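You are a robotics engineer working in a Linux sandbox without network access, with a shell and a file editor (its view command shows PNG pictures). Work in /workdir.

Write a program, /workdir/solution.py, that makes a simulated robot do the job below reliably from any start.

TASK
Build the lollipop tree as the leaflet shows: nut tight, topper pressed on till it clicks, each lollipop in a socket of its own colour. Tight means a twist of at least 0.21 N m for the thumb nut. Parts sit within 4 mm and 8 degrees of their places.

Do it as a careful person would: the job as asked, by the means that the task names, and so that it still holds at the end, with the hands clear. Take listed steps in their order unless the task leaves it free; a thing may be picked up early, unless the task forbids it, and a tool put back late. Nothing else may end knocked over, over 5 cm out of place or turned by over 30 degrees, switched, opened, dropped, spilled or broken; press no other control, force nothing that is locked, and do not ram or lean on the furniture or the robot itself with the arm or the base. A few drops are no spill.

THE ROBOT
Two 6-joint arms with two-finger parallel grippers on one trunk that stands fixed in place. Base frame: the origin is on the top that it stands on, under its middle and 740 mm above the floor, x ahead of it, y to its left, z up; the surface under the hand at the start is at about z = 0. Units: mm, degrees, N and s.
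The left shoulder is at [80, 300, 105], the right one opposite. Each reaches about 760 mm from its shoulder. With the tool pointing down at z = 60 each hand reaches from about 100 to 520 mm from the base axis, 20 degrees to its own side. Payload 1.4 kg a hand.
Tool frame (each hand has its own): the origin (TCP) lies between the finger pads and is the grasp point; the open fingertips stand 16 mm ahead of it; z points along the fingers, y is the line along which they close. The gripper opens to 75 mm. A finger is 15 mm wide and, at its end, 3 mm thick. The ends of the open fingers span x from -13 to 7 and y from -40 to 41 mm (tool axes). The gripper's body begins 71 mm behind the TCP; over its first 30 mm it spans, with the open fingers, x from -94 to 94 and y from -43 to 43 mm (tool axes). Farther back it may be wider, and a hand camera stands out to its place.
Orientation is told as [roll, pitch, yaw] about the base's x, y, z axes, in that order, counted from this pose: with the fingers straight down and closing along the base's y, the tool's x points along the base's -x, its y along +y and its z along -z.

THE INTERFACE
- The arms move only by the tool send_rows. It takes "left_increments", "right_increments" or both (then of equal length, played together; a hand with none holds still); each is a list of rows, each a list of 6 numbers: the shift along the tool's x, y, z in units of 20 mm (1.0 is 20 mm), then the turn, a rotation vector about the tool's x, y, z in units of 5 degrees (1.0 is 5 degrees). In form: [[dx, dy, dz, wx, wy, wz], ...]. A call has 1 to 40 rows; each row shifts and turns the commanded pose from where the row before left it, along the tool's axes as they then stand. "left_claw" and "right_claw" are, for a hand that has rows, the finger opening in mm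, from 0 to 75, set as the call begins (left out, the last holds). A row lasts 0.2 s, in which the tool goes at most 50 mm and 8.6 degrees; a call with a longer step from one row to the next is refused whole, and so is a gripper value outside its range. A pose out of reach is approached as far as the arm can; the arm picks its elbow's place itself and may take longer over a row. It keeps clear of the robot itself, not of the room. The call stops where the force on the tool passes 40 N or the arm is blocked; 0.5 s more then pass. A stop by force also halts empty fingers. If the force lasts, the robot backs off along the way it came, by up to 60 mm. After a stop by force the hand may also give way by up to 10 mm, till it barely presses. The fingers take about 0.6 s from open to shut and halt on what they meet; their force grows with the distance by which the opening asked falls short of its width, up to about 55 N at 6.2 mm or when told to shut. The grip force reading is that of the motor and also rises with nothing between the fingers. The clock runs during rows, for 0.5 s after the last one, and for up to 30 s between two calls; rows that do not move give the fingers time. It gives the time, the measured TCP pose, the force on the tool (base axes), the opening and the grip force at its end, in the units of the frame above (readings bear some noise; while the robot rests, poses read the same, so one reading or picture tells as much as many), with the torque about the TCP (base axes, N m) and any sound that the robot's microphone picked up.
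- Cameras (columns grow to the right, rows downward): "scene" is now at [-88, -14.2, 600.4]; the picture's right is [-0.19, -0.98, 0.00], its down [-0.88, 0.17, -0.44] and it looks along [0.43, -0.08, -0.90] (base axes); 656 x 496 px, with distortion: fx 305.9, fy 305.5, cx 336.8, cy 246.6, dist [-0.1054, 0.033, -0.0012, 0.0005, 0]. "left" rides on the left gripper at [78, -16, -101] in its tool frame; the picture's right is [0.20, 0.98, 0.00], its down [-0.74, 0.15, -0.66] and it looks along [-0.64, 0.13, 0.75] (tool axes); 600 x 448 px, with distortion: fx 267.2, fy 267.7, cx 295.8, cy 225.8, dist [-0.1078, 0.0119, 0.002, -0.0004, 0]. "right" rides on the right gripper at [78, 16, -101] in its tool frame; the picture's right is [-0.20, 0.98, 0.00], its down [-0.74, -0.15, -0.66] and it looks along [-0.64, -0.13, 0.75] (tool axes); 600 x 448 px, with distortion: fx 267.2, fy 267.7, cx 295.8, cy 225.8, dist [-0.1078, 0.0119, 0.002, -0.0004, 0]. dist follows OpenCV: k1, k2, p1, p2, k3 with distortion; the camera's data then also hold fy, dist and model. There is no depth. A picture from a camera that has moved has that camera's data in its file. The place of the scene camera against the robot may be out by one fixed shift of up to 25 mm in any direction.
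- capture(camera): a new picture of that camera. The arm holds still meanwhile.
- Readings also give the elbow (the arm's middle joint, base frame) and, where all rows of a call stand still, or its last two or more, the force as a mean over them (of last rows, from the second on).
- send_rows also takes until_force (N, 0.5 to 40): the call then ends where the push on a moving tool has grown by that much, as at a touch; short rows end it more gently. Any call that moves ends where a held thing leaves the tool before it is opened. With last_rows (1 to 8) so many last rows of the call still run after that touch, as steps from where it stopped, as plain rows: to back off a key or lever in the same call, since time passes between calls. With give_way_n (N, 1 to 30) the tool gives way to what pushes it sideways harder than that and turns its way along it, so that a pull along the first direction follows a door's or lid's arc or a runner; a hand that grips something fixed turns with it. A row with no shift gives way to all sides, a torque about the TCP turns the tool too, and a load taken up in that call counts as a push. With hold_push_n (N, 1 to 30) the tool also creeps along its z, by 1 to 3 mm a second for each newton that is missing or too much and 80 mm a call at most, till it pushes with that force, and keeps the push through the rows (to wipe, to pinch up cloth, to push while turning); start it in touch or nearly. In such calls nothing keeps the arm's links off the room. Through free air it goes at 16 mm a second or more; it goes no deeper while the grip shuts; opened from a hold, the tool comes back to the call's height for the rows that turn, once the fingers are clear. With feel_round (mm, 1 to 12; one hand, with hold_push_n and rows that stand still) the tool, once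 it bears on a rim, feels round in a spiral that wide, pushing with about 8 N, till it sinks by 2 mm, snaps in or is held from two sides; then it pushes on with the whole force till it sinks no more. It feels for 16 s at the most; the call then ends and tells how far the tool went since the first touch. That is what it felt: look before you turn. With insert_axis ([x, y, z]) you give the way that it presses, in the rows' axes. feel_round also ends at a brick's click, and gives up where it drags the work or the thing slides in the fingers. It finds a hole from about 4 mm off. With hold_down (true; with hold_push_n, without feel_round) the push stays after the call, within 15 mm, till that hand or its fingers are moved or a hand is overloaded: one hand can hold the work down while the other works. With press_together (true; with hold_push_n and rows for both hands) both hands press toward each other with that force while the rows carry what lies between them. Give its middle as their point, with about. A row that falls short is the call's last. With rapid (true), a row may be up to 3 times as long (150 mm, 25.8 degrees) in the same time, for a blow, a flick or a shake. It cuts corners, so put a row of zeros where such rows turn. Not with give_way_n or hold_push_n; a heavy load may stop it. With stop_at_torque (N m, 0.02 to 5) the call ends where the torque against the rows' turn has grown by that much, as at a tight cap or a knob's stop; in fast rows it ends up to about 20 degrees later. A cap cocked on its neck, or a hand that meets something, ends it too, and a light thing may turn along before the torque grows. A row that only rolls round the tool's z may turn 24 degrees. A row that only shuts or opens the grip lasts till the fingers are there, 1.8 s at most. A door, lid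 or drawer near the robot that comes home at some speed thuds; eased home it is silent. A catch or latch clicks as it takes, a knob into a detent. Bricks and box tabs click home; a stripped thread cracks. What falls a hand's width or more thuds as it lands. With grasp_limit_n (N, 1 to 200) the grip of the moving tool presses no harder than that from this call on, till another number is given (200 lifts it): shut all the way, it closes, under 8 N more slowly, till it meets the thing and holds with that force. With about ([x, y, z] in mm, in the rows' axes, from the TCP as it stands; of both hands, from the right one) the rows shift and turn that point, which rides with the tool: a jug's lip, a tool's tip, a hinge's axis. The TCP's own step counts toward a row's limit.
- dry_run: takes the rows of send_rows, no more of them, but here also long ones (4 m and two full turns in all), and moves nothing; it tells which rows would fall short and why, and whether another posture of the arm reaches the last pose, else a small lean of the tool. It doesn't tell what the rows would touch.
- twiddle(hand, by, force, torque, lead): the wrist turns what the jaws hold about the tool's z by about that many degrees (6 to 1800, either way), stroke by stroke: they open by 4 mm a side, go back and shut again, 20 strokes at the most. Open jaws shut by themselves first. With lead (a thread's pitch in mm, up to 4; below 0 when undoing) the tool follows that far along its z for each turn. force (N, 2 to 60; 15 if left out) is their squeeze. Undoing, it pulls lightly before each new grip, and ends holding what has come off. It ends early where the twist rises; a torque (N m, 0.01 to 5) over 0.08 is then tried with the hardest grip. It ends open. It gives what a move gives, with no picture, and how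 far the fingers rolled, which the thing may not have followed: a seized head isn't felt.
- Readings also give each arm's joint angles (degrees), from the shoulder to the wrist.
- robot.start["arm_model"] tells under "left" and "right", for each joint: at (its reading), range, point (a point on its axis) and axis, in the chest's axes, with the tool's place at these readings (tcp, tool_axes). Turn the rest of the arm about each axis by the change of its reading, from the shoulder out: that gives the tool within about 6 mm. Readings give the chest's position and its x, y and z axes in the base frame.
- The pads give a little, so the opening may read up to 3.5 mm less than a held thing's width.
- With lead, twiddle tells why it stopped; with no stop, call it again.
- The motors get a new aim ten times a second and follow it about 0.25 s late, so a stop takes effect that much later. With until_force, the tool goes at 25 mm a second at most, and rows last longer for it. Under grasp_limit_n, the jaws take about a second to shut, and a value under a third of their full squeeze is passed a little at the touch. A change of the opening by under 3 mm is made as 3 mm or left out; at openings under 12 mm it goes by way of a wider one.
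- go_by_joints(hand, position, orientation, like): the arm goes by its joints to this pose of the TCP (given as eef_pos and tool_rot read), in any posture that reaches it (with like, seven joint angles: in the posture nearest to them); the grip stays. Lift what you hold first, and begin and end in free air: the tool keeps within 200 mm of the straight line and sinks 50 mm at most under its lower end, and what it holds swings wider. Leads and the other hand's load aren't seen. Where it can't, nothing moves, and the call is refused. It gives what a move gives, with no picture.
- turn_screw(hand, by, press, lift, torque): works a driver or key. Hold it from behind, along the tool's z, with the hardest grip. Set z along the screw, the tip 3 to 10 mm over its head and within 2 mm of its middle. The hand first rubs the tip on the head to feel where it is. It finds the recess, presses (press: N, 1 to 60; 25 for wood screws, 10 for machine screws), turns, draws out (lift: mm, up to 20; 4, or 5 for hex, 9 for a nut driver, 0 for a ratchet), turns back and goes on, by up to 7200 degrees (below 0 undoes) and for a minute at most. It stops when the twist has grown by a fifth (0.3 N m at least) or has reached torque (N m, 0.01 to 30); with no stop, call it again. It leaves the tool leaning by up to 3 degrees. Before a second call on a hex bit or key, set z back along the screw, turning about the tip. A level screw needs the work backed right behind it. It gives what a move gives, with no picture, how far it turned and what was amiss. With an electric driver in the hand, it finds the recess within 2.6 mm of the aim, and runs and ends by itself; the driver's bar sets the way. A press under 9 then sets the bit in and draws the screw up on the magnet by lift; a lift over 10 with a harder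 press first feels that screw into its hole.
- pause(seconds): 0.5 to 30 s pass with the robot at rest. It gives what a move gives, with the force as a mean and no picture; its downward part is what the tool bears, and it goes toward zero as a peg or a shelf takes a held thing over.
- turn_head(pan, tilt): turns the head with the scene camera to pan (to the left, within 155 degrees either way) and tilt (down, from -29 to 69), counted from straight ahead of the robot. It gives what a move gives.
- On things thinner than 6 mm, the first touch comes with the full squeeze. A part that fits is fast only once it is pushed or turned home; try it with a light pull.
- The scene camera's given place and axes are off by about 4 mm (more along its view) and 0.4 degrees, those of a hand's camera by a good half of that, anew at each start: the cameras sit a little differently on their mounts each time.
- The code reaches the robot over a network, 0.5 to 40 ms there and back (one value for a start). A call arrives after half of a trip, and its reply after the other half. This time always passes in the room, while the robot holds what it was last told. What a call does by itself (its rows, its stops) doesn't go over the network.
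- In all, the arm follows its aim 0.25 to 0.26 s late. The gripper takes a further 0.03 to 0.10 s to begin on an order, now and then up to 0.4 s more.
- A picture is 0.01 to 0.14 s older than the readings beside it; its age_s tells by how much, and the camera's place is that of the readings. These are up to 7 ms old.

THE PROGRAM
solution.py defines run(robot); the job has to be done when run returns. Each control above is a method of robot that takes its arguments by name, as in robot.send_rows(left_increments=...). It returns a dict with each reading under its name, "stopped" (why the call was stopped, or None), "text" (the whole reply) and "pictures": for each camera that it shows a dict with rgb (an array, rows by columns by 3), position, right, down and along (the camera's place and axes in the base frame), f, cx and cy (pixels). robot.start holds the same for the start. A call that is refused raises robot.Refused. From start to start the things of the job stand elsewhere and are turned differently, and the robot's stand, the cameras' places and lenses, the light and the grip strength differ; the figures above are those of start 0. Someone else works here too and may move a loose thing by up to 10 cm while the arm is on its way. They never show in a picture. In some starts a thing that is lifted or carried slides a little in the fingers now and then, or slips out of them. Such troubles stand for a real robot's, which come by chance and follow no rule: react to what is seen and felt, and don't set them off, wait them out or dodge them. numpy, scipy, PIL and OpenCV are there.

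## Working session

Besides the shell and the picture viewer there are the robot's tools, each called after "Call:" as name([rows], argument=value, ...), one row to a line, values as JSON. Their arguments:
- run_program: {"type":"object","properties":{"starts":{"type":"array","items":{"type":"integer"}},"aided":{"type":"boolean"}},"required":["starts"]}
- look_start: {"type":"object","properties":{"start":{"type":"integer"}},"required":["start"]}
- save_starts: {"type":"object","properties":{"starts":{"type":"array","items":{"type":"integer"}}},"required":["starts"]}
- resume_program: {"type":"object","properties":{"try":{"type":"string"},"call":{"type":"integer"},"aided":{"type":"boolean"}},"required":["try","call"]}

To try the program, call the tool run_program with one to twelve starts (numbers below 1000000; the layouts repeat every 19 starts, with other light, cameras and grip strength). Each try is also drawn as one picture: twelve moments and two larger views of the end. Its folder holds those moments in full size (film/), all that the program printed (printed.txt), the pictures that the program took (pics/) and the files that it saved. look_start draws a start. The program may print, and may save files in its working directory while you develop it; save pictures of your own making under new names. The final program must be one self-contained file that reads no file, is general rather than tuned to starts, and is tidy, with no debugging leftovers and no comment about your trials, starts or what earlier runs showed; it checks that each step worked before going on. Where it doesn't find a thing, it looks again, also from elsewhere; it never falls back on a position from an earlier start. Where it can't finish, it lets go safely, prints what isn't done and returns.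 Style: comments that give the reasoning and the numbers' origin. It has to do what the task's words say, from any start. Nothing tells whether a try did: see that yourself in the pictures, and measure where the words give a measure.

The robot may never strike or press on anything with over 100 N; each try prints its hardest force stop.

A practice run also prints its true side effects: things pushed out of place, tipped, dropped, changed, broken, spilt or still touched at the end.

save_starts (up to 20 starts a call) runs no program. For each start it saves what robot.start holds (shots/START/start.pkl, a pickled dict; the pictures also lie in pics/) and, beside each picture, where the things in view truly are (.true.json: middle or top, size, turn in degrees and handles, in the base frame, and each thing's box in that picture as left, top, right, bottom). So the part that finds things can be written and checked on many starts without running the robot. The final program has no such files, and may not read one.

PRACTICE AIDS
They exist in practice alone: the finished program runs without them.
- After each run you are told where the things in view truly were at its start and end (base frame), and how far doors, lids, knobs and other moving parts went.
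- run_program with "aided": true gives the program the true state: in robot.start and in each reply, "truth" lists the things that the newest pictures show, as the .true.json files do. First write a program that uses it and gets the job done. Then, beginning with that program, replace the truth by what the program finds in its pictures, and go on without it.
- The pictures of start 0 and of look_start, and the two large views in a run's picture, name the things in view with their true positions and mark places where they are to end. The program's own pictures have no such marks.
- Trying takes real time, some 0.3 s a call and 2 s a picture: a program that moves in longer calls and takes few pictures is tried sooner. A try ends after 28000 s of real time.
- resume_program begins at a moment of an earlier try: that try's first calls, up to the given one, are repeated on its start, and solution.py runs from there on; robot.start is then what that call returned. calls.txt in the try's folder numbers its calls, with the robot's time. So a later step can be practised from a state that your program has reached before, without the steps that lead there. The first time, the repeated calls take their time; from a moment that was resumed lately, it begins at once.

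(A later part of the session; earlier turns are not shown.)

```bash
cd /workdir; cat src/80_handling.py src/50_parts.py
```

```text
# ----------------------------------------------------------------------------------------------
# Taking things and putting them down
# ----------------------------------------------------------------------------------------------

class Handling(Workplace):
    """The workplace, with the means to move what lies loose on it."""

    PLAY = 12  # the fingers open at least this much wider than the thing

    def __init__(self, robot):
        super().__init__(robot)
        self.failed = []  # grasps that came to nothing

    def grasp_scores(self, arm, thing, grasps, wanted=True, room=None):
        """A score for each grasp: by how clear the hand is, and how unlike it is to those that failed."""
        things = (room or self.room) + [t for t in self.things + self.tree if t is not thing] + rest_of(thing)
        gaps = Space(arm, things, width_of(thing) + self.PLAY).way_gap(approaches(grasps, way_out(thing)), wanted)
        scores = np.where(gaps > LEAST_GAP, 2 * np.minimum(gaps, 6), -99) - askew(thing, grasps)
        for failed in self.failed:
            alike = np.exp(2 * (np.sum(grasps[..., :3, :3] * failed[:3, :3], (-1, -2)) - 3))  # 1/e at 40 degrees
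            scores -= 12 * alike * (norm(grasps[..., :3, 3] - failed[:3, 3]) < 25)
        return scores

    def fitting_scores(self, goal, more=()):
        """For each arm, how well the goal is reached in each hold and turn of the grasp."""
        held, costs = holds(goal.thing)
        rated = []
        for arm in self.arms:
            scores = goal.rate(Space(arm, self.known() + list(more), width_of(goal.thing) + 10), held)[0]
            if "tier" in goal.thing.kind:  # its hole fits the post in two ways; the others fit in any
                scores = np.maximum(scores, np.roll(scores, len(TURNS) // 2, 1))
            else:
                scores = scores.max(1, keepdims=True) + np.zeros(len(TURNS))
            rated.append(scores - costs[:, None])
        return rated

    def best_grasp(self, things, rated):
        """Arm, thing and pose of the best grasp from which one of the things can be fitted; or None."""
        best, plan = -40, None
        for thing, (arm, fitting) in product(things, zip(self.arms, rated)):
            grasps = fitting_grasps(thing, upright(thing))
            scores = self.grasp_scores(arm, thing, grasps, fitting > -40) + fitting
            if scores.max() > best:
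                best, plan = scores.max(), (arm, thing, grasps[np.unravel_index(scores.argmax(), scores.shape)])
        return plan

    def free_spots(self, thing, rated, n=1500):
        """Poses in which a thing could lie clear of all others, and what each is worth as its next place."""
        places = self.rng.uniform([70, -520, 0], [520, 520, 0], (n, 3))
        poses = shift(places) @ turn(2, self.rng.uniform(0, 360, n)) @ laid_flat(thing.at(turn(1, 90 * (thing.kind in STALKED))))
        balls = load_balls(thing.at(np.eye(4)))
        middles = carry(poses, balls[:, :3])
        room = Obstacles(self.known([thing])).gap(middles, balls[:, 3])
        poses = poses[(room > 18) & self.on_table(middles, 50).all(1)][:250]
        # A place where no arm can take it for fitting is worth the more, the nearer it is to both.
        worth = -20 - np.max([norm(poses[:, :3, 3] - arm.foot) for arm in self.arms], 0) / 10
        turns = slice(18, 19) if thing.kind in STALKED else slice(0, None, 3)  # a lying stick is taken from above
        for arm, fitting in zip(self.arms, rated or []):
            space = Space(arm, self.known([thing]), width_of(thing) + 2 * self.PLAY)
            gaps = space.way_gap(approaches(fitting_grasps(thing, poses)[:, :, turns], Z), fitting[:, turns] > -40)
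            # Two holds that will do leave some room for it to roll.
            scores = np.sort(np.where(gaps > 4, 2 * np.minimum(gaps, 6) + fitting[:, turns], -99).reshape(len(poses), -1))
            worth = np.maximum(worth, (2 * scores[:, -1] + np.maximum(scores[:, -2], 0)) / 3)
        cramped = np.max([np.maximum(0, 200 - norm(poses[:, :3, 3] - t.place)) for t in self.room if t.kind == "trunk"], 0)
        return poses, worth - cramped / 12 - norm(poses[:, :3, 3] - thing.place) / 100

    def laying_plan(self, arm, thing, held, spots):
        """For each way that a thing is held (tool poses in its frame) and each spot, the tool's pose and a score."""
        if thing.kind in STALKED:  # it may lie on any side, so the fingers may point down
            rolls = turn(2, np.arange(0, 360, 2.0))
            held = rolls[(spots[0] @ rolls[:, None] @ held)[..., 2, 2].argmin(0)] @ held
        poses = spots @ held[:, None]
        gaps = Space(arm, self.known([thing]), width_of(thing) + self.PLAY).way_gap(approaches(poses, Z))
        return poses, np.where(gaps > 0, 2 * np.minimum(gaps, 6), -999)

    def best_shift(self, thing, rated, room=None):
        """Score, arm and grasp for laying a thing where it is better taken, with the spots and their worth."""
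        spots, worth = self.free_spots(thing, rated)
        grasps = np.concatenate([fitting_grasps(thing, upright(thing)).reshape(-1, 4, 4), other_grasps(thing)])
        best, plan = -300, None
        for arm in self.arms if len(spots) else []:
            scores = self.grasp_scores(arm, thing, grasps, room=room)
            good = np.argsort(-scores - self.rng.uniform(0, 3, len(scores)))[:24]
            good = good[scores[good] > -40]
            near = np.argsort(-np.where(norm(spots[:, :3, 3] - arm.foot) < 480, worth, -999))[:50]
            if len(good):
                laying = self.laying_plan(arm, thing, inverse(upright(thing)) @ grasps[good], spots[near])[1]
                total = scores[good] + (laying + worth[near]).max(1)
                if total.max() > best:
                    best, plan = total.max(), (arm, thing, grasps[good[total.argmax()]], spots, worth)
        return best, plan

    def reach(self, arm, pose):
        """Takes a hand to the pose from which it goes straight into a tight place, and comes back to."""
        self.park(but=arm)
        self.travel(arm, arm.joints(pose))
        arm.way_back = pose, width_of(arm.load) + 10 if arm.load else arm.opening

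    def pick(self, arm, thing, grasp):
        """Takes a thing and lifts it; tells whether it did. If things aren't as known, it looks for them instead."""
        out, before, others = way_out(thing), thing.at(upright(thing)), self.known([thing])

        def room(play, grasp):
            return Space(arm, others + rest_of(thing), width_of(thing) + play).way_gap(approaches(grasp[None], out))[0]

        play = max((26, 20, self.PLAY), key=lambda play: min(play / 2, room(play, grasp) + 4))
        if abs(arm.opening - width_of(thing) - play) > 1:
            arm.claw(width_of(thing) + play)
        self.reach(arm, shift(HOVER * out) @ grasp)
        view = snap(arm)
        fit = refit(thing, [view], others, (6, 3, 1.2))
        log("seen", thing.name, belief(thing, fit), fit.pose[:3, 3] - thing.place)
        lost = [t for t in self.things if t is not thing and t.kind != "leaflet" and norm(t.place - thing.place) < 220 and self.gone(t, [view])]
        lost += [thing] * int(belief(thing, fit) < 0.4)
        if lost:
            log("lost", [t.name for t in lost])
            self.things = [t for t in self.things if t not in lost]
            self.search(lost[-1].place * [1, 1, 0])
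            return False
        thing.pose = fit.pose
        if len(thing.solids) > 1:
            grasp = upright(thing) @ inverse(before.pose) @ grasp
        else:  # it looks the same however it is turned
            grasp = shift(thing.place - before.place) @ grasp
        if norm(middle_of(thing) - middle_of(before)) > 3 and room(play, grasp) < 0:
            return False
        self.failed.append(grasp)
        arm.way_back = shift(HOVER * out) @ grasp, arm.opening
        if arm.line(shift(7 * out) @ grasp):
            raise Trouble("the hand met something")
        arm.settle(grasp, carry(inverse(grasp), [middle_of(thing)])[0])
        arm.claw(0)
        log("shut", arm.opening, arm.reply[arm.name + "_grip_force"], step_of(inverse(grasp) @ arm.pose), arm.force)
        self.things.remove(thing)
        if not -4.5 < arm.opening - width_of(thing) < 3:
            arm.back_out()
            self.search(thing.place * [1, 1, 0])
            return False
        arm.load = thing.at(inverse(arm.pose) @ thing.pose)
        arm.load.pose = shift(-middle_of(arm.load) * Y) @ arm.load.pose  # the fingers have drawn it to their middle
        self.failed.pop()
        arm.back_out()
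        self.measure_load(arm, [snap(arm)])
        return True

    def measure_load(self, arm, views):
        """Finds how the held thing sits in the fingers; tells how sure that is."""
        held, others = arm.held, self.things + self.tree
        if held.kind in STALKED:
            pose, sure = fit_stalk(held, views, others + [arm.as_seen()])
        else:
            fit = Fit(held, views, (2, 1, 2, 2, 4, 3), (4, 2, 1), others, arm.pose)
            pose, sure = fit.pose, belief(held, fit)
        log("held", sure, (inverse(arm.pose) @ pose - arm.load.pose)[:3, 3], step_of(inverse(arm.pose) @ pose @ inverse(arm.load.pose))[3:], arm.opening)
        if sure > 0.3:
            arm.load.pose = inverse(arm.pose) @ pose
        return sure

    def let_go(self, arm, pose):
        """Opens the fingers by 5 mm a side; gives the thing, in this pose."""
        thing, arm.load = arm.load.at(pose), None
        arm.claw(width_of(thing) + 10)
        return thing

    def lay_down(self, arm, spots, worth):
        thing = arm.held
        poses, scores = (a[0] for a in self.laying_plan(arm, thing, inverse(arm.load.pose)[None], spots)) if len(spots) else ([], [])
        if not len(spots) or scores.max() < 0:
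            raise Trouble(f"there is no room to lay the {thing.name} down")
        pose = poses[(scores + worth).argmax()]
        self.reach(arm, shift(HOVER * Z) @ pose)
        arm.line(shift(7 * Z) @ pose, 8)
        arm.settle(shift(0.5 * Z) @ pose, middle_of(arm.load), 1.0)
        self.things.append(self.let_go(arm, laid_flat(arm.held)))
        arm.back_out()
        log("laid", self.things[-1].place)

    def shift_aside(self, things, rated):
        """Lays one of the things where it can be taken for fitting, or else clears a neighbour out of the way."""
        neighbours = [t for t in self.things if t not in things and t.kind not in ("rack", "leaflet")
                      and any(norm(t.place - thing.place) < 130 for thing in things)]
        tight = trunk([arm.foot for arm in self.arms], 2) + [t for t in self.room if t.kind != "trunk"]
        for choice, wanted, room in ((things, rated, None), (things, rated, tight), (neighbours, None, None)):
            _, plan = max([self.best_shift(thing, wanted, room) for thing in choice] + [(-999, None)], key=lambda plan: plan[0])
            if plan:
                usual, self.room = self.room, room or self.room
                try:
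                    taken = self.pick(*plan[:3])
                finally:
                    self.room = usual
                if taken:
                    self.lay_down(plan[0], *plan[3:])
                return
        raise Trouble(f"no hand can take the {things[0].name}")

    def fetch(self, goal):
        """Gets the goal's part into a hand, held so that it can be fitted; gives that arm."""
        rated = self.fitting_scores(goal)
        if max(scores.max() for scores in rated) < -40:
            raise Trouble(f"no hand can reach the place of the {goal.thing.name}")
        for _ in range(8):
            things = [thing for thing in self.things if thing.name == goal.thing.name]
            plan = self.best_grasp(things, rated)
            if not things:
                self.search()
                if not any(thing.name == goal.thing.name for thing in self.things):
                    break
            elif not plan:
                self.shift_aside(things, rated)
            elif self.pick(*plan):
                return plan[0]
        raise Trouble(f"the {goal.thing.name} couldn't be found or taken")


# ----------------------------------------------------------------------------------------------
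# The kit. Sizes (mm) were measured in calibrated pictures of the parts.
# ----------------------------------------------------------------------------------------------

STALKED = ("lollipop", "topper")
HEIGHTS = {"base": 22, "short sleeve": 22, "large tier": 15.5, "long sleeve": 45.5, "small tier": 15.5, "nut": 13.5}
CHAMFER, SHOULDER, STUD_TOP = 112, 119.5, 150.5  # heights on the post
THREAD_TOP, PITCH = 128, 1.25  # over its thread the stud is plain, and the nut slides
TOPPER_DEPTH = 8.5  # how far it goes onto the stud
SOCKET_LENGTH, SOCKET_DEPTH = 25, 21


def lollipop(colour):
    """Head, twist of the wrapper, stick. Its origin is the head's middle; z runs down the stick."""
    solids = [ball((0, 0, 0), 12.6, colour), rod(12 * Z, 22.3 * Z, 2.5, colour, 5.3), rod(22.3 * Z, 77.2 * Z, 1.9, "white")]
    return Thing("lollipop", solids, colour=colour, name=colour + " lollipop")


def topper():
    """Ball, stem and foot, with axes like a lollipop's."""
    solids = [ball((0, 0, 0), 19.5, "pink"), rod(19 * Z, 36 * Z, 4.8, "white"), rod(36 * Z, 41 * Z, 4.8, "white", 8),
              rod(41 * Z, 52.3 * Z, 8, "white", 12.6)]
    return Thing("topper", solids, colour="pink")


def sleeve(kind):
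    return Thing(kind, [rod(0 * Z, HEIGHTS[kind] * Z, 14, "red")], colour="red")


def nut():
    return Thing("nut", [rod(0 * Z, HEIGHTS["nut"] * Z, 15.9, "brass")], colour="brass")


def tier(kind):
    """Hub, disc and sockets, which lean out by 16 degrees. The hole's long side lies along x."""
    radius, colours = (82, ("red", "yellow") * 4) if kind == "large tier" else (52, ("green", "purple", "orange") * 2)
    solids = [rod(3.5 * Z, HEIGHTS[kind] * Z, 13.5), rod(0 * Z, 3.5 * Z, radius, "white")]
    for k, colour in enumerate(colours):
        place = turn(2, 360 * k / len(colours)) @ shift((radius - 12, 0, 3.5)) @ turn(1, 16)
        solids.append(rod(*carry(place, [0 * Z, SOCKET_LENGTH * Z]), 5.9, colour))
    return Thing(kind, solids, colour="white")


def base():
    """Disc, its rise, the post (which mirrors the disc, so has no outline), its chamfer and the stud."""
    chamfer = block(shift(Z * (CHAMFER + SHOULDER) / 2), (16, 10, SHOULDER - CHAMFER), "steel")
    chamfer.corners[chamfer.corners[:, 2] > CHAMFER + 1, 0] *= 9 / 16
    solids = [rod(0 * Z, 11 * Z, 74.6, "red"), rod(11 * Z, HEIGHTS["base"] * Z, 70, None, 14),
              block(shift(Z * CHAMFER / 2), (16, 10, CHAMFER)), chamfer, rod(SHOULDER * Z, STUD_TOP * Z, 3.9)]
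    return Thing("base", solids, colour="red")


def rack(length):
    return Thing("rack", [block(shift(12.5 * Z), (length, 90, 25), "pine")], colour="pine", name=f"{length} mm rack")


def leaflet():
    """The sheet, from its lower edge, and the wedge behind it."""
    solids = [block(turn(1, 22.4) @ shift((2, 0, 146)), (4, 420, 292), "white"), block(shift((90, 0, 60)), (80, 420, 120))]
    return Thing("leaflet", solids, colour="white")


def length_of(thing):
    """From the ball's middle to the other end."""
    return thing.solids[-1].pose[2, 3] + thing.solids[-1].half[2]


def middle_of(thing):
    """The middle of the solid by which it is taken."""
    return (thing.pose @ thing.solids[0].pose)[:3, 3]


def end_of(thing):
    """The middle of the end that goes into or onto its place."""
    return thing.place + thing.axis * (length_of(thing) if thing.kind in STALKED else 0)


def width_of(thing):
    return 2 * thing.solids[0].extent[0]
```

```bash
cd /workdir; grep -v "twist" runs/022_start0/log.txt | cut -c1-170 | head -150
```

```text
60 ck_60_survey.pkl clock 105 real 171
69 post [309.9 -72.6   0. ] 90.35 [ 1.   1.8 -5.1 -0.3]
73 seen short sleeve 0.79 [-0.1  0.3 -0. ]
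79 shut 27.9 55.1 [-0.9 -0.4  0.3  0.2 -0.1 -0. ] [ 0.6  0.3 -0.7]
81 held 1.0 [-0.4 -0.3  0.2] [-0.2 -0.3 -0. ] 27.9
81 bring short sleeve left 16.12 0.0 153.73
86 held 0.19 [ 0.7 -0.3  0.9] [-0.3 -0.4 -0.2] 27.9
86 guide 118 0.9 [-0.3  0.  -0.1]
91 lower 121.45 0 [-2.4 -0.3  0.4  0.1  0.2 -0.2] [-0.4 -1.   1.2]
92 lower 82.95 0 [ 0.1  0.1  0.9 -0.1 -0.1  0.2] [ 1.1 -1.9  0.7]
93 lower 0.0 0 [ 0.  -0.   4.  -0.2  0.6  0.3] [-0.3 -1.  -0.5]
94 lower 0.0 1.5 [-0.2  0.6  0.8  0.3  0.5 -0.1] [-0.4  2.6 -0.5]
98 ck_98_shortsleeve.pkl clock 211 real 304
102 seen large tier 0.87 [ 0.4 -1.7 -0.1]
108 shut 27.0 54.7 [-1.1  2.5  2.  -0.4 -0.1 -0.3] [-0.4 -1.6  0.5]
110 held 0.75 [1.1 0.8 0.9] [-0.4  0.1  0.1] 27.0
110 bring large tier right 14.59 0.0 160.2
115 held 0.77 [0.3 0.  0. ] [ 0.1 -0.2  0. ] 27.0
115 guide 106 0.43 [-0.1  0.1 -0.1]
120 lower 99.45 0 [-0.4  0.8  0.1  0.2 -0.1  0.1] [ 0.   0.9 -1.6]
121 lower 60.95 0 [ 0.3  0.3  1.6  0.2 -0.1  0.2] [-0.7 -2.3 -1.8]
122 lower 0.0 0 [ 0.9  1.   2.8  0.2 -0.1  0.2] [-0.7 -0.1  0. ]
126 sits large tier 200 0.93 [ 0.5  0.6 -0.3 -0.3 -0.2  0.3]
126 ck_126_largetier.pkl clock 260 real 382
130 seen long sleeve 0.86 [-0.4  0.3 -0.3]
136 shut 27.0 55.0 [-0.6  0.2 -0.6 -0.2 -0.1 -0.2] [-0.4  1.   0. ]
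138 held 0.98 [-0.6  0.9  1.8] [-0.1  1.2 -0.1] 27.0
138 bring long sleeve left 19.77 0.0 148.77
143 held 0.98 [0.4 0.2 0.1] [-0.1 -1.2  1.1] 27.0
143 guide 312 0.96 [-0.1  0.2 -0.4]
148 lower 83.95 0 [-1.2 -0.4  0.6 -0.3  0.3 -0.2] [ 0.2  0.6 -1.6]
149 lower 45.45 0 [ 0.8 -0.8  1.4 -0.2  0.1 -0.3] [ 1.4 -1.2  1.3]
150 lower 0.0 0 [ 1.  -1.1  1.6 -0.1  0.1 -0.3] [0.4 0.7 0.9]
154 sits long sleeve 52 0.96 [ 0.4 -0.1 -3.6  0.1  0.3  0.7]
154 ck_154_longsleeve.pkl clock 305 real 469
158 seen small tier 0.67 [ 0.4 -0.1 -0.1]
162 shut 27.0 54.8 [-0.1 -0.7  0.6  0.1 -0.1  0.1] [-0.4 -0.1  0.4]
164 held 0.68 [ 0.1  0.3 -0.1] [ 0.   0.9 -0.2] 27.0
164 bring small tier right 15.62 0.0 168.98
169 held 0.75 [ 0.4  0.5 -1.1] [-0.1  0.2  0.2] 27.0
169 guide 287 0.61 [ 1.2 -0.8 -1.5]
173 lower 38.45 0 [-0.3  0.6 -0.  -0.  -0.  -0. ] [0.1 0.8 0.3]
174 lower 0.0 0 [ 0.7  0.4  1.8 -0.  -0.3 -0. ] [ 0.6 -0.1  0. ]
178 sits small tier 212 0.76 [ 0.  -0.3 -1.4 -0.2 -0.2  0.1]
178 ck_178_smalltier.pkl clock 350 real 550
181 seen nut 0.71 [-0.7 -0.4 -0. ]
181 lost ['topper']
189 seen nut 0.61 [-0.2 -0.5 -0.1]
189 lost ['topper']
197 seen nut 0.69 [-0.5 -0.5 -0.1]
202 shut 31.8 55.0 [ 0.1 -0.1  0.3 -0.   0.   0.1] [-1.1 -0.7 -1. ]
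204 held 0.98 [-0.4  0.8  1.3] [ 0.1 -1.1  0.4] 31.8
204 bring nut right 20.0 0.0 166.87
209 held 0.55 [-1.8 -0.9  2.7] [-0.9 -3.7 -0.5] 31.8
209 guide 301 0.84 [ 0.9 -0.5 -0.8]
214 lower 15.45 0 [-1.  -0.5  3.8 -0.1  0.2  0.3] [1.  0.6 2. ]
215 lower 15.45 1.5 [-1.3 -1.   3.8 -0.6  1.  -0.1] [-0.8 -0.5 -0.3]
216 lower 15.45 4 [ 0.4  1.7 -0.4  0.5  0.3  0.1] [-2.9  0.2 -2.3]
217 lower 0.0 0 [-0.1  1.3  0.4  0.2  0.1  0.2] [-0.1 -0.3 -1.5]
221 sits nut 61 0.64 [-0.3 -0.9 -2.4 -0.  -0.4 -0. ]
221 ck_221_nut.pkl clock 428 real 684
221 screw 15 right 150.0
227 stroke 0.86 6.43 31.8 0.05
234 stroke 0.85 5.29 31.5 0.07
244 stroke 0.86 5.21 31.5 0.06
252 stroke 0.88 4.53 30.9 0.06
258 stroke 0.85 3.77 29.7 0.06
265 stroke 0.89 3.45 30.0 0.06
272 stroke 0.82 2.71 30.0 0.05
280 stroke 0.89 2.72 30.3 0.05
287 stroke 0.89 2.0 30.3 0.05
307 stroke 0.88 1.66 30.3 0.05
330 stroke 0.73 1.02 30.3 0.05
350 stroke 0.8 0.36 29.7 0.05
370 stroke 0.86 0.09 29.7 0.05
393 stroke 0.85 -0.07 30.0 0.05
415 stroke 0.88 -0.96 30.3 0.05
435 stroke 0.88 -1.53 29.7 0.05
457 stroke 0.88 -1.81 29.7 0.05
472 tree 0.66 [ 0.5  0.8 -1.7 -0.3  0.1 -0.5]
472 tier 0.65 [-0.   0.  -1.5 -0.2  0.1 -0. ]
472 tier 0.71 [-0.6 -0.8 -1.2 -0.  -0.2 -0.9]
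472 ck_472_tight.pkl clock 889 real 1904
475 seen topper 0.74 [-2.   0.1 -0.1]
481 shut 37.8 54.8 [ 1.2 -0.1 -0.2 -0.2  0.3 -0.2] [ 1.2 -0.3  0.2]
483 held 0.86 [-3.5 -0.9  7.5] [0.4 4.8 1.2] 37.8
491 laid [ 438.2 -158.9   20. ]
494 seen topper 1.0 [-1.5  6.5  0.1]
500 shut 37.8 55.2 [-0.1  0.7  1.2  0.   0.3  0.1] [ 1.1 -0.1  0.7]
502 held 0.82 [0.2 0.4 0.5] [-0.1  0.4  0.2] 37.8
502 bring topper right 20.0 0.0 53.06
505 watch 106 0.95 [-101.   124.3   15.3]
507  view 0.97 0.82 [-0.3 -0.7 -0.9]
507  view 0.79 0.47 [-0.8 -0.6 -0.2]
507 held 0.58 [-2.1  0.7  1.1] [ 0.1  0.1 -0.2] 37.8
507  off [1.3 0.7] 20.41
513  view 0.95 0.93 [-0.8  0.1 -1.2]
513  view 0.76 0.61 [-0.8 -0.6 -0.2]
513 held 0.62 [-0.6 -0.6  0.2] [-0.  -0.3  0. ] 37.8
513  off [ 0.7 -0.1] 14.07
514 lower 0 0 [ 0.4  0.5 -0.7 -0.2  0.5  0.2] [ 0.  -0.7  0.6]
516  view 0.95 0.84 [-0.4 -0.4 -1.1]
516  view 0.74 0.62 [-0.8 -0.6 -0.3]
516 held 0.61 [ 0.1  0.8 -0.4] [-0.5  1.6  0.6] 37.8
516  off [-1.1 -0.8] 0.83
521  view 0.92 0.88 [-0.5 -0.2 -0.9]
521  view 0.73 0.59 [-0.8 -0.6 -0.1]
521 sits topper 140 0.66 [ 0.1 -0.1 -0.8  0.  -0.   0. ]
521 ck_521_topper.pkl clock 965 real 2034
531 press 9 None [-0.2  0.6  9.6] -2.37 None
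532 press 12 None [ 0.   0.  10.3] -2.66 None
533 press 15 None [ 0.3 -1.4 11.8] -3.05 None
534 press 18 None [ 2.8 -0.6 16.6] -4.14 snap
535 press 21 None [ 0.2 -0.5 17.7] -4.72 None
549 tree 0.71 [-0.2 -0.9  0.6  0.  -0.3  0.2]
549 tier 0.71 [-0.   0.   0.6 -0.  -0.1  0. ]
549 tier 0.73 [ 0.1  0.5  0.5  0.3  0.1 -0.3]
549 ck_549_pressed.pkl clock 1018 real 2118
551 seen yellow lollipop 0.92 [ 1.2 -1.1 -0. ]
557 shut 25.5 55.6 [ 0.9 -0.9 -0.2 -0.1  0.2 -0. ] [ 0.3 -1.4 -0.7]
559 held 0.85 [ 1.7  0.9 -1. ] [-0.2 -0.4  0.2] 25.5
559 bring yellow lollipop right 20.0 0.0 52.41
562 watch 62 0.65 [-126.3   57.3  173.5]
564  view 0.89 0.79 [-0.2 -0.6 -0.8]
564  view 0.61 0.53 [-0.5 -0.8 -0.1]
564 held 0.71 [-2.2  0.9  2.9] [-0.2  0.7  0.2] 25.5
564  off [ 4.1 -3.3] 34.11
569  view 0.93 0.77 [-0.4 -0.2 -0.6]
569  view 0.64 0.5 [-0.4 -0.7 -0. ]
569 held 0.8 [-0.  -0.6 -0.5] [-0.2 -0.2  0.2] 25.5
569  off [-0.1  0.5] 25.29
570 lower 13 0 [-0.5 -0.3 -4.5  0.5  0.6  0.1] [ 0.6 -0.7  3.4]
571 lower 13 1.5 [-0.7 -0.2 -0.4  0.2  0.3  0.3] [-2.2  0.9 -1. ]
572 lower -1 0 [-1.  -1.1 -2.2  0.2  0.3 -0. ] [ 0.1 -0.7  0.6]
574  view 0.88 0.73 [-0.3  0.2 -0.1]
574  view 0.59 0.35 [-1.3 -0.4 -0.7]
574 held 0.77 [-0.5 -0.6  1.1] [-0.1  1.   0.2] 25.5
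574  off [-0.8 -1.1] 0.95
579  view 0.89 0.73 [-0.  -0.8 -1. ]
579  view 0.62 0.24 [-1.2 -0.3 -0.6]
579 sits yellow lollipop 93 0.62 [-2.   1.6 -0.4 -0.   0.   0. ]
579 ck_579_lollipop.pkl clock 1064 real 2205
583 seen yellow lollipop 0.88 [ 0.1 -4.3 -1.5]
589 shut 25.2 54.8 [-1.6 -0.6 -0.5  0.5 -0.2 -0.1] [0.4 0.1 1.1]
591 held 0.97 [0.5 0.3 3.3] [ -0.2 -29.4   2.3] 24.9
591 TROUBLE the yellow lollipop sits badly in the fingers guments)
  File "solution.py", line 2301, in fit
    views = (self.plant if goal.thing.kind in STALKED else self.slip_on)(goal)
  File "solution.py", line 2104, in plant
    self.bring(arm, goal)
```

```bash
cd /workdir; cut -c1-170 runs/022_start2/log.txt | head -80
```

```text
61 ck_61_survey.pkl clock 111 real 176
70 post [304.8 124.    0. ] 89.97 [-3.4 -2.7 -2.  -5.5]
74 seen short sleeve 0.76 [-0.  -0.1 -0. ]
80 shut 26.8 51.8 [ 0.1 -0.1 -0.4  0.3 -0.1  0.2] [-0.7  0.5  0.3]
82 held 0.38 [ 0.3 -0.1  2.5] [ 0.4 -5.7  0.2] 26.8
82 bring short sleeve left 17.78 0.0 148.29
87 held 0.14 [-1.8  0.4 -1.1] [0.1 1.  0.2] 26.8
87 guide 127 0.91 [ 0.1  0.2 -0.2]
92 lower 121.47 0 [ 0.2  0.4  1.2  0.1  0.  -0.3] [-0.3  1.4  0.5]
93 lower 82.97 0 [ 1.1  0.3  5.8  0.8 -0.3 -0.2] [ 1.2 -0.8  1.8]
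94 lower 82.97 1.5 [ 2.3  0.7  1.5  0.2 -0.9 -0.4] [-0.1 -1.2 -0.5]
95 lower 0.0 0 [ 2.2  2.6  5.3  1.1 -1.1  0.1] [-0.3 -0.6  1.9]
96 lower 0.0 1.5 [ 2.3  1.6  1.6  0.3 -1.  -0.4] [ 2.4 -2.  -0.4]
100 ck_100_shortsleeve.pkl clock 221 real 326
103 seen large tier 0.95 [ 0.3  0.  -0.1]
109 shut 27.0 51.6 [0.8 0.2 0.3 0.2 0.3 0.1] [-0.5 -0.4 -0.1]
111 held 0.73 [-0.8  0.7 -0.2] [-0.5  0.   0.2] 27.0
111 bring large tier left 15.81 0.0 159.75
116 held 0.72 [-0.2 -1.3 -0.2] [ 0.2 -0.5  0.2] 27.0
116 guide 98 0.49 [-0.1 -0.1 -0.1]
121 lower 99.47 0 [-0.2 -0.4  0.3 -0.2  0.1 -0.1] [ 0.3 -0.5 -1.2]
122 lower 60.97 0 [-0.8 -0.3  2.   0.1  0.1  0. ] [-0.1 -0.4 -1. ]
123 lower 0.0 0 [-0.2 -0.8  1.2  0.   0.1  0.1] [-2.1 -0.1 -2. ]
127 sits large tier 200 0.95 [-0.5 -0.2 -0.4  0.3 -0.2  0.1]
127 ck_127_largetier.pkl clock 272 real 406
130 seen long sleeve 1.0 [-1.3 -0.8  0.1]
135 shut 27.2 51.9 [-0.6  0.2  0.2 -0.  -0.2  0.5] [-0.4  0.3  0.6]
137 held 0.98 [-2.2 -0.3  2.7] [ 0.5 -0.6  0.3] 27.2
137 bring long sleeve left 20.0 0.0 160.54
142 held 1.0 [0.7 1.3 0.6] [-0.2  1.9 -0.9] 27.0
142 guide 339 0.96 [ 0.4 -0.2 -1. ]
147 lower 83.97 0 [ 0.6  1.3  2.6 -0.  -0.1  0.1] [ 0.3 -0.2  1. ]
148 lower 45.47 0 [ 0.   1.   2.  -0.1  0.   0. ] [1.1 0.1 0. ]
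149 lower 0.0 0 [0.9 1.3 0.7 0.  0.1 0. ] [ 1.4  0.3 -0.4]
153 sits long sleeve 39 0.95 [ 2.5  1.3 -5.1 -0.   0.2 -0.1]
162 sits long sleeve 228 0.96 [-0.1  0.2 -1.2  0.2  0.3 -4.4]
162 ck_162_longsleeve.pkl clock 329 real 508
166 seen small tier 0.76 [-0.5  0.5 -0.1]
171 shut 26.5 52.1 [ 0.2 -0.  -0.5 -0.   0.1 -0.2] [ 0.3 -0.6  0.6]
173 held 0.59 [ 0.1  1.  -0.4] [ 0.3  0.6 -0.2] 26.5
173 bring small tier left 15.9 0.0 168.55
178 held 0.65 [-0.2 -1.6  0.3] [-0.1  0.4  0.3] 26.5
178 guide 288 0.8 [ 0.3 -0.2 -0.6]
183 lower 38.47 0 [-0.6 -2.5  7.3 -1.2  0.7  0.1] [-1.9  1.3  0.7]
184 lower 38.47 1.5 [-3.3 -2.2  7.3 -0.7  1.7 -0.4] [0.7 0.4 2.8]
185 lower 38.47 4 [-3.  -3.4  7.4 -0.7  1.5  0. ] [1.5 1.  2.7]
186 bring small tier left 16.2 0.0 168.95
190 held 0.63 [ 0.1 -0.1 -0. ] [-0.2 -0.4 -0.2] 26.5
190 guide 287 0.74 [ 0.2 -0.2 -0.4]
195 lower 38.47 0 [-0.3  0.   0.2  0.2 -0.2 -0. ] [-0.1  0.7 -1. ]
196 lower 0.0 0 [-0.2  0.2  1.2 -0.  -0.1  0. ] [-0.3  0.7  0.2]
200 sits small tier 202 0.81 [-0.1  0.4 -0.4  0.3  0.5 -0.2]
200 ck_200_smalltier.pkl clock 391 real 625
204 seen nut 0.79 [ 0.1 -0.3  0. ]
204 lost ['topper']
212 seen nut 0.79 [ 0.4 -0.2  0. ]
212 lost ['topper']
220 seen nut 0.89 [ 0.4 -0.1 -0.1]
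220 lost ['topper']
228 seen nut 0.92 [0.5 0.1 0. ]
228 lost ['topper']
236 seen nut 0.9 [ 0.2 -0.   0. ]
236 lost ['topper']
244 seen nut 0.87 [0.2 0.  0. ]
244 lost ['topper']
252 seen nut 0.88 [0.6 0.1 0. ]
252 lost ['topper']
260 seen nut 0.87 [ 0.3 -0.1  0. ]
260 lost ['topper']
266 TROUBLE the nut couldn't be found or taken 8, in attempt
    return step(*arguments)
  File "solution.py", line 2301, in fit
    views = (self.plant if goal.thing.kind in STALKED else self.slip_on)(goal)
  File "solution.py", line 2081, in slip_on
    arm = self.fetch(goal)
  File "solution.py", line 1906, in fetch
    raise Trouble(f"the {goal.thing.name} couldn't be found or taken")
<run_path>.Trouble: the nut couldn't be found or taken

275 tree 0.63 [-0.2 -0.1 -0.1  0.2 -0.   0.1]
```

View /workdir/runs/022_start0/film.png

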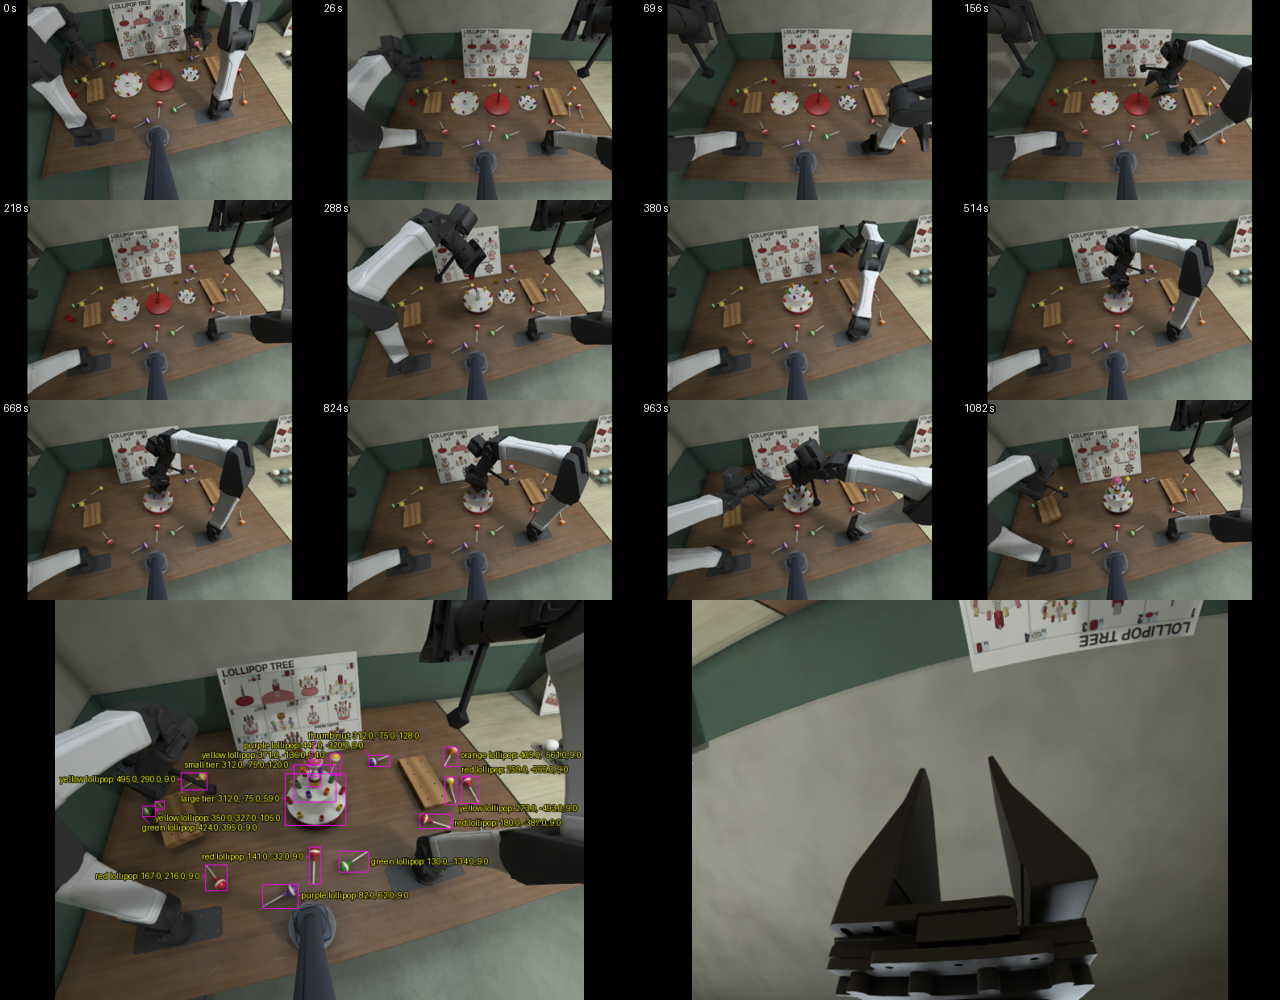

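```bash
cd /workdir; cat dev/lib.py; cat dev/calls.py; ls runs/022_start0/pics | tail -8; ls runs/022_start2/pics | sed -n 55,75p; cat src/60_fitting.py
```

```text
import glob,pickle,time,sys,os
for _f in sorted(glob.glob('/workdir/src/*.py')): exec(compile(open(_f).read(),_f,'exec'))
np.set_printoptions(linewidth=200,suppress=True,precision=2)
def readlog(run):
    run=run if '/' in run else '/workdir/runs/'+run
    L=pickle.load(open(run+'/log.pkl','rb')); files=sorted(glob.glob(run+'/pics/*.png'),key=lambda f:int(os.path.basename(f).split('_')[0]))
    for c in L[0][2]['pictures']: L[0][2]['pictures'][c]['file']=f'{run}/pics/000_{c}.png'
    files=[f for f in files if not os.path.basename(f).startswith('000')]
    for n,kw,r in L[1:]:
        for c in (r.get('pictures') or {}):
            f=files.pop(0); assert f.endswith(c+'.png'),(f,c); r['pictures'][c]['file']=f
    return L
def pic(p): return dict(p,rgb=cv2.imread(p['file'])[...,::-1].copy())
class _R: pass
def survey(run,cal=True):
    L=readlog(run); R=_R(); R.start=L[0][2]; arms=[Arm(R,n) for n in('left','right')]; V=[];S=[];head=Head(R);truth={}
    for n,kw,r in L[1:]:
        if n=='capture':
            c=kw['camera']
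            if c=='scene': S.append(View(pic(r['pictures'][c]),head))
            else: V.append(View(pic(r['pictures'][c]),arms[c=='right']))
        else:
            for a in arms: a.note(r)
        for t in r.get('truth') or []: truth[(t['name'],)+tuple(t['centre'])]=t
    return arms,head,V,S,list(truth.values())
def centre(t): return t.place+t.axis*{'lollipop':32.4,'short sleeve':11,'long sleeve':22.5,'large tier':15,'small tier':15}.get(t.kind,0)
def versus(things,T):
    E=[]
    for t in things:
        c=[np.array(u['centre'])-centre(t) for u in T if u['name']==t.name]
        if c and min(norm(np.array(c)))<25: E.append(np.r_[centre(t),-min(c,key=norm)])
    return np.array(E)
def rigid(E):
    A=np.c_[np.r_[np.c_[np.ones(len(E)),np.zeros(len(E)),-E[:,1],E[:,0]],np.c_[np.zeros(len(E)),np.ones(len(E)),E[:,0],E[:,1]]]]; b=np.r_[E[:,3],E[:,4]]; w=np.ones(len(b))
    for _ in range(5): s=np.linalg.lstsq(A*w[:,None],b*w,rcond=None)[0]; w=1/np.sqrt(1+(A@s-b)**2)
    return s*[1,1,57.3,1000],np.median(abs(A@s-b))
def make(kind,colour,pose,h):
    t={'lollipop':lambda:lollipop(colour),'topper':topper,'nut':nut,'base':base,'leaflet':leaflet,'rack':lambda:rack(192 if h>85 else 144)}.get(kind,lambda:(tier if 'tier' in kind else sleeve)(kind))()
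    return t.at(pose)
def save(rows,f='/tmp/a.png'):
    rows=[np.hstack([np.pad(i,((0,max(j.shape[0] for j in r)-i.shape[0]),(0,0),(0,0))) for i in r]) for r in rows if len(r)]; w=max(r.shape[1] for r in rows)
    cv2.imwrite(f,np.vstack([np.pad(r,((0,0),(0,w-r.shape[1]),(0,0))) for r in rows])[...,::-1])
def tile(L,n,f='/tmp/a.png'): save([L[i:i+n] for i in range(0,len(L),n)],f)
def ortho(V,z,x0,x1,y0,y1,s,fn=None):
    xs=np.arange(x1,x0,-1/s); ys=np.arange(y1,y0,-1/s)
    P=np.stack(np.broadcast_arrays(xs[:,None],ys[None,:],float(z)),-1); L=[]
    for v in V:
        uv=v.pixels(P); im=sample(fn(v) if fn else v.rgb,uv).astype(np.float32); im[sample(v.free,uv,False)==0]=np.nan; L.append(im)
    import warnings; warnings.simplefilter('ignore')
    return np.nan_to_num(np.nanmedian(L,0))
def label(im,t,p=(4,14)): im=np.ascontiguousarray(im); cv2.putText(im,str(t),p,0,.45,(0,255,255)); return im
def show(t,v,size=300,half=None,reach=1.5,others=(),text='',at=None):
    a,b=t.bounds(); c=(a+b)/2 if at is None else at; half=half or norm(b-a)/2; u=v.pixels(c); s=size/2/(half*v.scale(c)*1.1)
    im=cv2.warpAffine(v.rgb,np.array([[s,0,size/2-s*u[0]],[0,s,size/2-s*u[1]]]),(size,size),flags=cv2.INTER_CUBIC)
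    if reach:
        e=Edges(t,v,reach,others)
        for p,q,w in zip(v.pixels(carry(t.pose,e.points)),e.pixels,e.strength):
            cv2.circle(im,tuple(((p-u)*s+size/2).round().astype(int).tolist()),1,(0,255,255) if w>.3 else (0,0,255),-1)
            if w>.3: cv2.circle(im,tuple(((q-u)*s+size/2).round().astype(int).tolist()),0,(255,255,255),-1); cv2.line(im,tuple(((p-u)*s+size/2).round().astype(int).tolist()),tuple(((q-u)*s+size/2).round().astype(int).tolist()),(0,255,0))
    return label(im,text)
def state(k):
    arms,head,V,S,T=survey(f'006_start{k}'); C=Calibration.__new__(Calibration); C.arms,C.head,C.views=arms,head,V+S
    C.x,th=pickle.load(open(f'/tmp/st{k}.pkl','rb')); C.apply()
    return arms,V,S,T,[make(*t) for t in th],C
exec(open('/workdir/dev/hook.py').read().split('def _resume')[0])
np.set_printoptions(linewidth=200,suppress=True,precision=2)
def ckl(f): return ck_load(sorted(glob.glob('/workdir/runs/'+f))[-1])
def plane(v,o,a,b,ra,rb,s,grid=10):
    A=np.arange(ra[0],ra[1],1/s); B=np.arange(rb[1],rb[0],-1/s); im=sample(v.rgb,v.pixels(o+A[None,:,None]*a+B[:,None,None]*b)).copy()
    for g in range(int(np.ceil(rb[0]/grid))*grid,int(rb[1]),grid):
        r=int((rb[1]-g)*s); im[min(r,len(im)-1),::6]=(0,255,255); cv2.putText(im,str(g),(0,r),0,.35,(0,255,0))
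    for g in range(int(np.ceil(ra[0]/grid))*grid,int(ra[1]),grid): im[::6,int((g-ra[0])*s)]=(0,255,255)
    return im
import pickle,sys,numpy as np
np.set_printoptions(linewidth=200,suppress=True,precision=1)
L=pickle.load(open(f'/workdir/runs/{sys.argv[1]}/log.pkl','rb')); a,b=int(sys.argv[2]),int(sys.argv[3])
for i,(n,kw,r) in list(enumerate(L))[a:b]:
    if n!='send_rows': print(i,n,{k:v for k,v in kw.items()}); continue
    h='left' if 'left_increments' in kw else 'right'; o={k:v for k,v in kw.items() if 'incr' not in k}
    extra=[l for l in r['text'].split('\n') if not l.startswith(('left_','right_','clock','chest','head'))]
    print(i,h[0],len(kw[h+'_increments']),o,r['clock'],np.array(r[h+'_eef_pos']),np.array(r[h+'_wrist_force']),r[h+'_opening'],r['stopped'],' '.join(extra)[:int(sys.argv[4]) if len(sys.argv)>4 else 200])
627_right.json
627_right.png
628_left.json
628_left.png
633_left.json
633_left.png
641_left.json
641_left.png
063_right.json
063_right.png
065_right.json
065_right.png
068_right.json
068_right.png
070_right.json
070_right.png
073_right.json
073_right.png
078_left.json
078_left.png
080_left.json
080_left.png
084_right.json
084_right.png
086_right.json
086_right.png
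091_left.json
091_left.png
100_left.json


# ----------------------------------------------------------------------------------------------
# Laying a thing's shape over pictures
# ----------------------------------------------------------------------------------------------

# Each colour as a stretch in the plane of log(red / green) and log(green / blue), from its look in
# glare to its look in shade, and half the stretch's width. Lights and cameras shift it by 0.06.
COLOURS = {"red": ((0.65, 0.02), (1.6, 0.3), 0.24), "orange": ((0.68, 0.7), (0.72, 1.6), 0.2),
           "yellow": ((0.15, 0.85), (0.2, 1.9), 0.2), "brass": ((0.26, 0.9), (0.42, 1.7), 0.24),
           "green": ((-0.45, 0.55), (-0.8, 1.05), 0.24), "purple": ((0.25, -0.35), (0.6, -0.9), 0.2),
           "pink": ((0.5, -0.24), (0.85, -0.26), 0.18), "wood": ((0.16, 0.18), (0.34, 0.42), 0.12),
           "white": ((0.0, 0.0), (0.06, 0.1), 0.17), "pine": ((0.26, 0.42), (0.45, 0.65), 0.13)}


def tint(rgb):
    logs = np.log(rgb.astype(np.float32) + 6)  # the 6 keeps the grain of dark pixels from counting as colour
    return logs[..., 0] - logs[..., 1], logs[..., 1] - logs[..., 2]


def likeness(tints, colour):
    """From 0 to 1, how well tints match a colour."""
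    (a, b), (far_a, far_b), width = COLOURS[colour]
    a, b, da, db = tints[0] - a, tints[1] - b, far_a - a, far_b - b
    along = np.clip((a * da + b * db) / (da * da + db * db), 0, 1)
    return np.clip(2 - 1.5 * np.hypot(a - along * da, b - along * db) / width, 0, 1)


def contrast(inside, outside, colour):
    """From 0 to 1, how much two colours look like the two sides of the edge of a thing of this colour."""
    if colour == "steel":  # it has any look but that of the red base behind it
        return contrast(outside, inside, "red")
    own = likeness(tint(inside), colour)
    if colour in ("white", "pine"):  # pale things differ from the table more in brightness than in tint
        channel = 2 if colour == "white" else 1
        return own * np.clip(np.log((inside[..., channel] + 6) / (outside[..., channel] + 6)) / 0.3, 0, 1)
    return np.clip(own - likeness(tint(outside), colour), 0, 1)


def outline(solid, eye, spacing):
    """Points on a solid's outline as seen from the eye, with outward directions; in the thing's frame."""
    middle = solid.pose[:3, 3]
    ahead, distance = unit(middle - eye), norm(middle - eye)
    across = np.array(square_to(ahead))
    if solid.corners is None:
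        n = max(12, int(2 * np.pi * solid.skin / spacing))
        out, lean = ring(1, 0, n)[:, :2] @ across, solid.skin / distance
        return middle + solid.skin * (out * np.sqrt(1 - lean**2) - ahead * lean), out
    rays = solid.corners - eye
    flat = rays @ across.T / np.maximum(rays @ ahead, 1)[:, None] * distance
    hull = cv2.convexHull(flat.astype(np.float32), returnPoints=False)[:, 0]
    hull = np.r_[hull, hull[0]]
    length = np.r_[0, np.cumsum(norm(np.diff(flat[hull], axis=0)))]
    n = int(np.clip(length[-1] / spacing, 12, 70))
    where = np.interp((np.arange(n) + 0.5) / n * length[-1], length, np.arange(len(hull)))
    a, b = solid.corners[hull[where.astype(int)]], solid.corners[hull[where.astype(int) + 1]]
    points = a + (b - a) * (where % 1)[:, None]
    out = unit(np.cross(b - a, points - eye))
    return points, out * np.sign(np.sum(out * (points - middle), 1))[:, None]


def hidden(points, view, things):
    """For each point, whether one of the things stands between it and the camera. Its own arm is in view.free."""
    steps, rays = np.r_[1.5:20:2.5, 20:70:5, 70:260:9], view.eye - points
    way = points[:, None] + unit(rays)[:, None] * np.minimum(steps, norm(rays)[:, None])[..., None]
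    low, high, covered = way.min((0, 1)), way.max((0, 1)), np.zeros(len(points), bool)
    for thing in things:
        a, b = thing.bounds()
        if thing.name != view.owner.name and (a < high).all() and (b > low).all():
            covered |= (thing.distance(way) < -0.2).any(1)
    return covered


class Edges:
    """A thing's outline in one view, and where the picture shows an edge near each point of it."""

    def __init__(self, thing, view, reach, others):
        self.view, eye = view, carry(inverse(thing.pose), [view.eye])[0]
        scale = view.scale(thing.place)
        pieces = [(k, *outline(solid, eye, max(1.5, 2.5 / scale))) for k, solid in enumerate(thing.solids) if solid.colour]
        solid = np.concatenate([np.full(len(points), k) for k, points, _ in pieces])
        points, out = (np.concatenate([piece[k] for piece in pieces]) for k in (1, 2))
        placed, beside = carry(thing.pose, points), carry(thing.pose, points + 0.5 * out)
        shown = view.sees(placed)
        if shown.any():
            shown[shown] = ~hidden(beside[shown], view, [thing, *others])
        self.solid, self.points = solid[shown], points[shown]
        pixels = view.pixels(placed[shown])
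        tangent = unit(view.pixels(placed + np.cross(beside - placed, unit(placed - view.eye)))[shown] - pixels)
        self.normal = tangent[:, ::-1] * [1, -1]
        self.normal *= np.sign(np.sum(self.normal * (view.pixels(beside[shown]) - pixels), 1))[:, None]
        self.pixels, self.strength = pixels, np.zeros(len(pixels))
        if len(pixels):
            self.search(thing, max(1.5, reach * scale), scale)

    def search(self, thing, reach, scale):
        """Colours are read every half pixel across the outline, and compared 2 px to either side."""
        n = int(np.ceil(2 * reach))
        offsets = np.arange(-n - 4, n + 5) / 2
        across = self.pixels[:, None] + self.normal[:, None] * offsets[:, None]
        rgb, free = sample(self.view.rgb, across).astype(np.float32), sample(self.view.free, across, False)
        inside, outside, score = rgb[:, :-8].copy(), rgb[:, 8:], np.zeros((len(rgb), 2 * n + 1))
        for k in np.unique(self.solid):
            solid, mine = thing.solids[k], self.solid == k
            if solid.corners is not None and solid.radius and solid.radius * scale < 2.5:
                inside[mine] = rgb[mine, 2:-6]  # a thin rod is narrower than that
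            score[mine] = contrast(inside[mine], outside[mine], solid.colour)
        # The edge lies where the colour changes fastest from the inner one to the outer one.
        slope = np.sum((rgb[:, 3:-5] - rgb[:, 5:-3]) * unit(inside - outside), -1)
        score *= free[:, :-8] * free[:, 8:]
        best = (score * np.sqrt(np.maximum(slope, 0)) / (1 + (offsets[4:-4] / reach) ** 2 / 2)).argmax(1)
        rows = np.arange(len(rgb))
        way = unit(inside[rows, best] - outside[rows, best])
        near = best[:, None] + np.arange(1, 8)
        drop = np.maximum(-np.diff(np.sum(rgb[rows[:, None], near] * way[:, None], -1)), 0) ** 2 + 1e-6
        found = np.sum(drop * (offsets[near[:, :-1]] + 0.25), 1) / drop.sum(1)
        self.pixels = self.pixels + self.normal * found[:, None]
        self.strength = score[rows, best] * np.clip(slope[rows, best] / 6, 0, 1)

    def misses(self, pose):
        return np.sum((self.view.pixels(carry(pose, self.points)) - self.pixels) * self.normal, 1)


class Fit:
    """The pose at which a thing's outline best meets the edges in some views.

    spread tells how far the present pose may be out: mm along and degrees about the given axes,
    through the thing's origin. share is, for each solid, the part of its visible outline that was
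    found, and count the number of outline points that it rests on.
    """

    def __init__(self, thing, views, spread, reaches=(5, 2.5, 1.2), others=(), axes=np.eye(4)):
        about = shift(thing.place) @ frame(np.zeros(3), axes[:3, 2], axes[:3, 0])
        rest, spread, x = inverse(about) @ thing.pose, np.array(spread, float), np.zeros(6)

        def posed(x):
            return about @ pose_of(x * spread) @ rest

        for reach in reaches:
            edges = [Edges(thing.at(posed(x)), view, reach, others) for view in views]

            def misses(x):
                pose = posed(x)
                return np.concatenate([np.zeros(0)] + [e.misses(pose) for e in edges])

            strength = np.concatenate([np.zeros(0)] + [e.strength for e in edges])
            # Neighbouring points share their errors, so a view counts as 25 of them at the most.
            weight = np.concatenate([np.zeros(0)] + [e.strength * min(1, 5 / np.sqrt(e.strength.sum() + 1)) for e in edges])
            wide = np.concatenate([np.zeros(0)] + [np.full(len(e.points), reach * e.view.scale(thing.place)) for e in edges])
            for narrowing in (0.6, 0.35, 0.2):
                tolerance = np.maximum(0.5, wide * narrowing)
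                trust = weight / tolerance / np.sqrt(1 + (misses(x) / tolerance) ** 2)
                x, covariance = least_squares(lambda x: np.r_[trust * misses(x), x], x, 1)
        self.pose, self.doubt = posed(x), np.sqrt(np.diag(covariance)) * spread
        solid = np.concatenate([np.zeros(0, int)] + [e.solid for e in edges])
        self.count = np.bincount(solid, minlength=len(thing.solids))
        met = (strength > 0.3) & (np.abs(misses(x)) < np.maximum(1.0, 0.6 * wide))
        self.share = np.bincount(solid, met, len(thing.solids)) / np.maximum(self.count, 1)
        self.quality, self.edges = met.sum() / max(len(met), 1), edges
```

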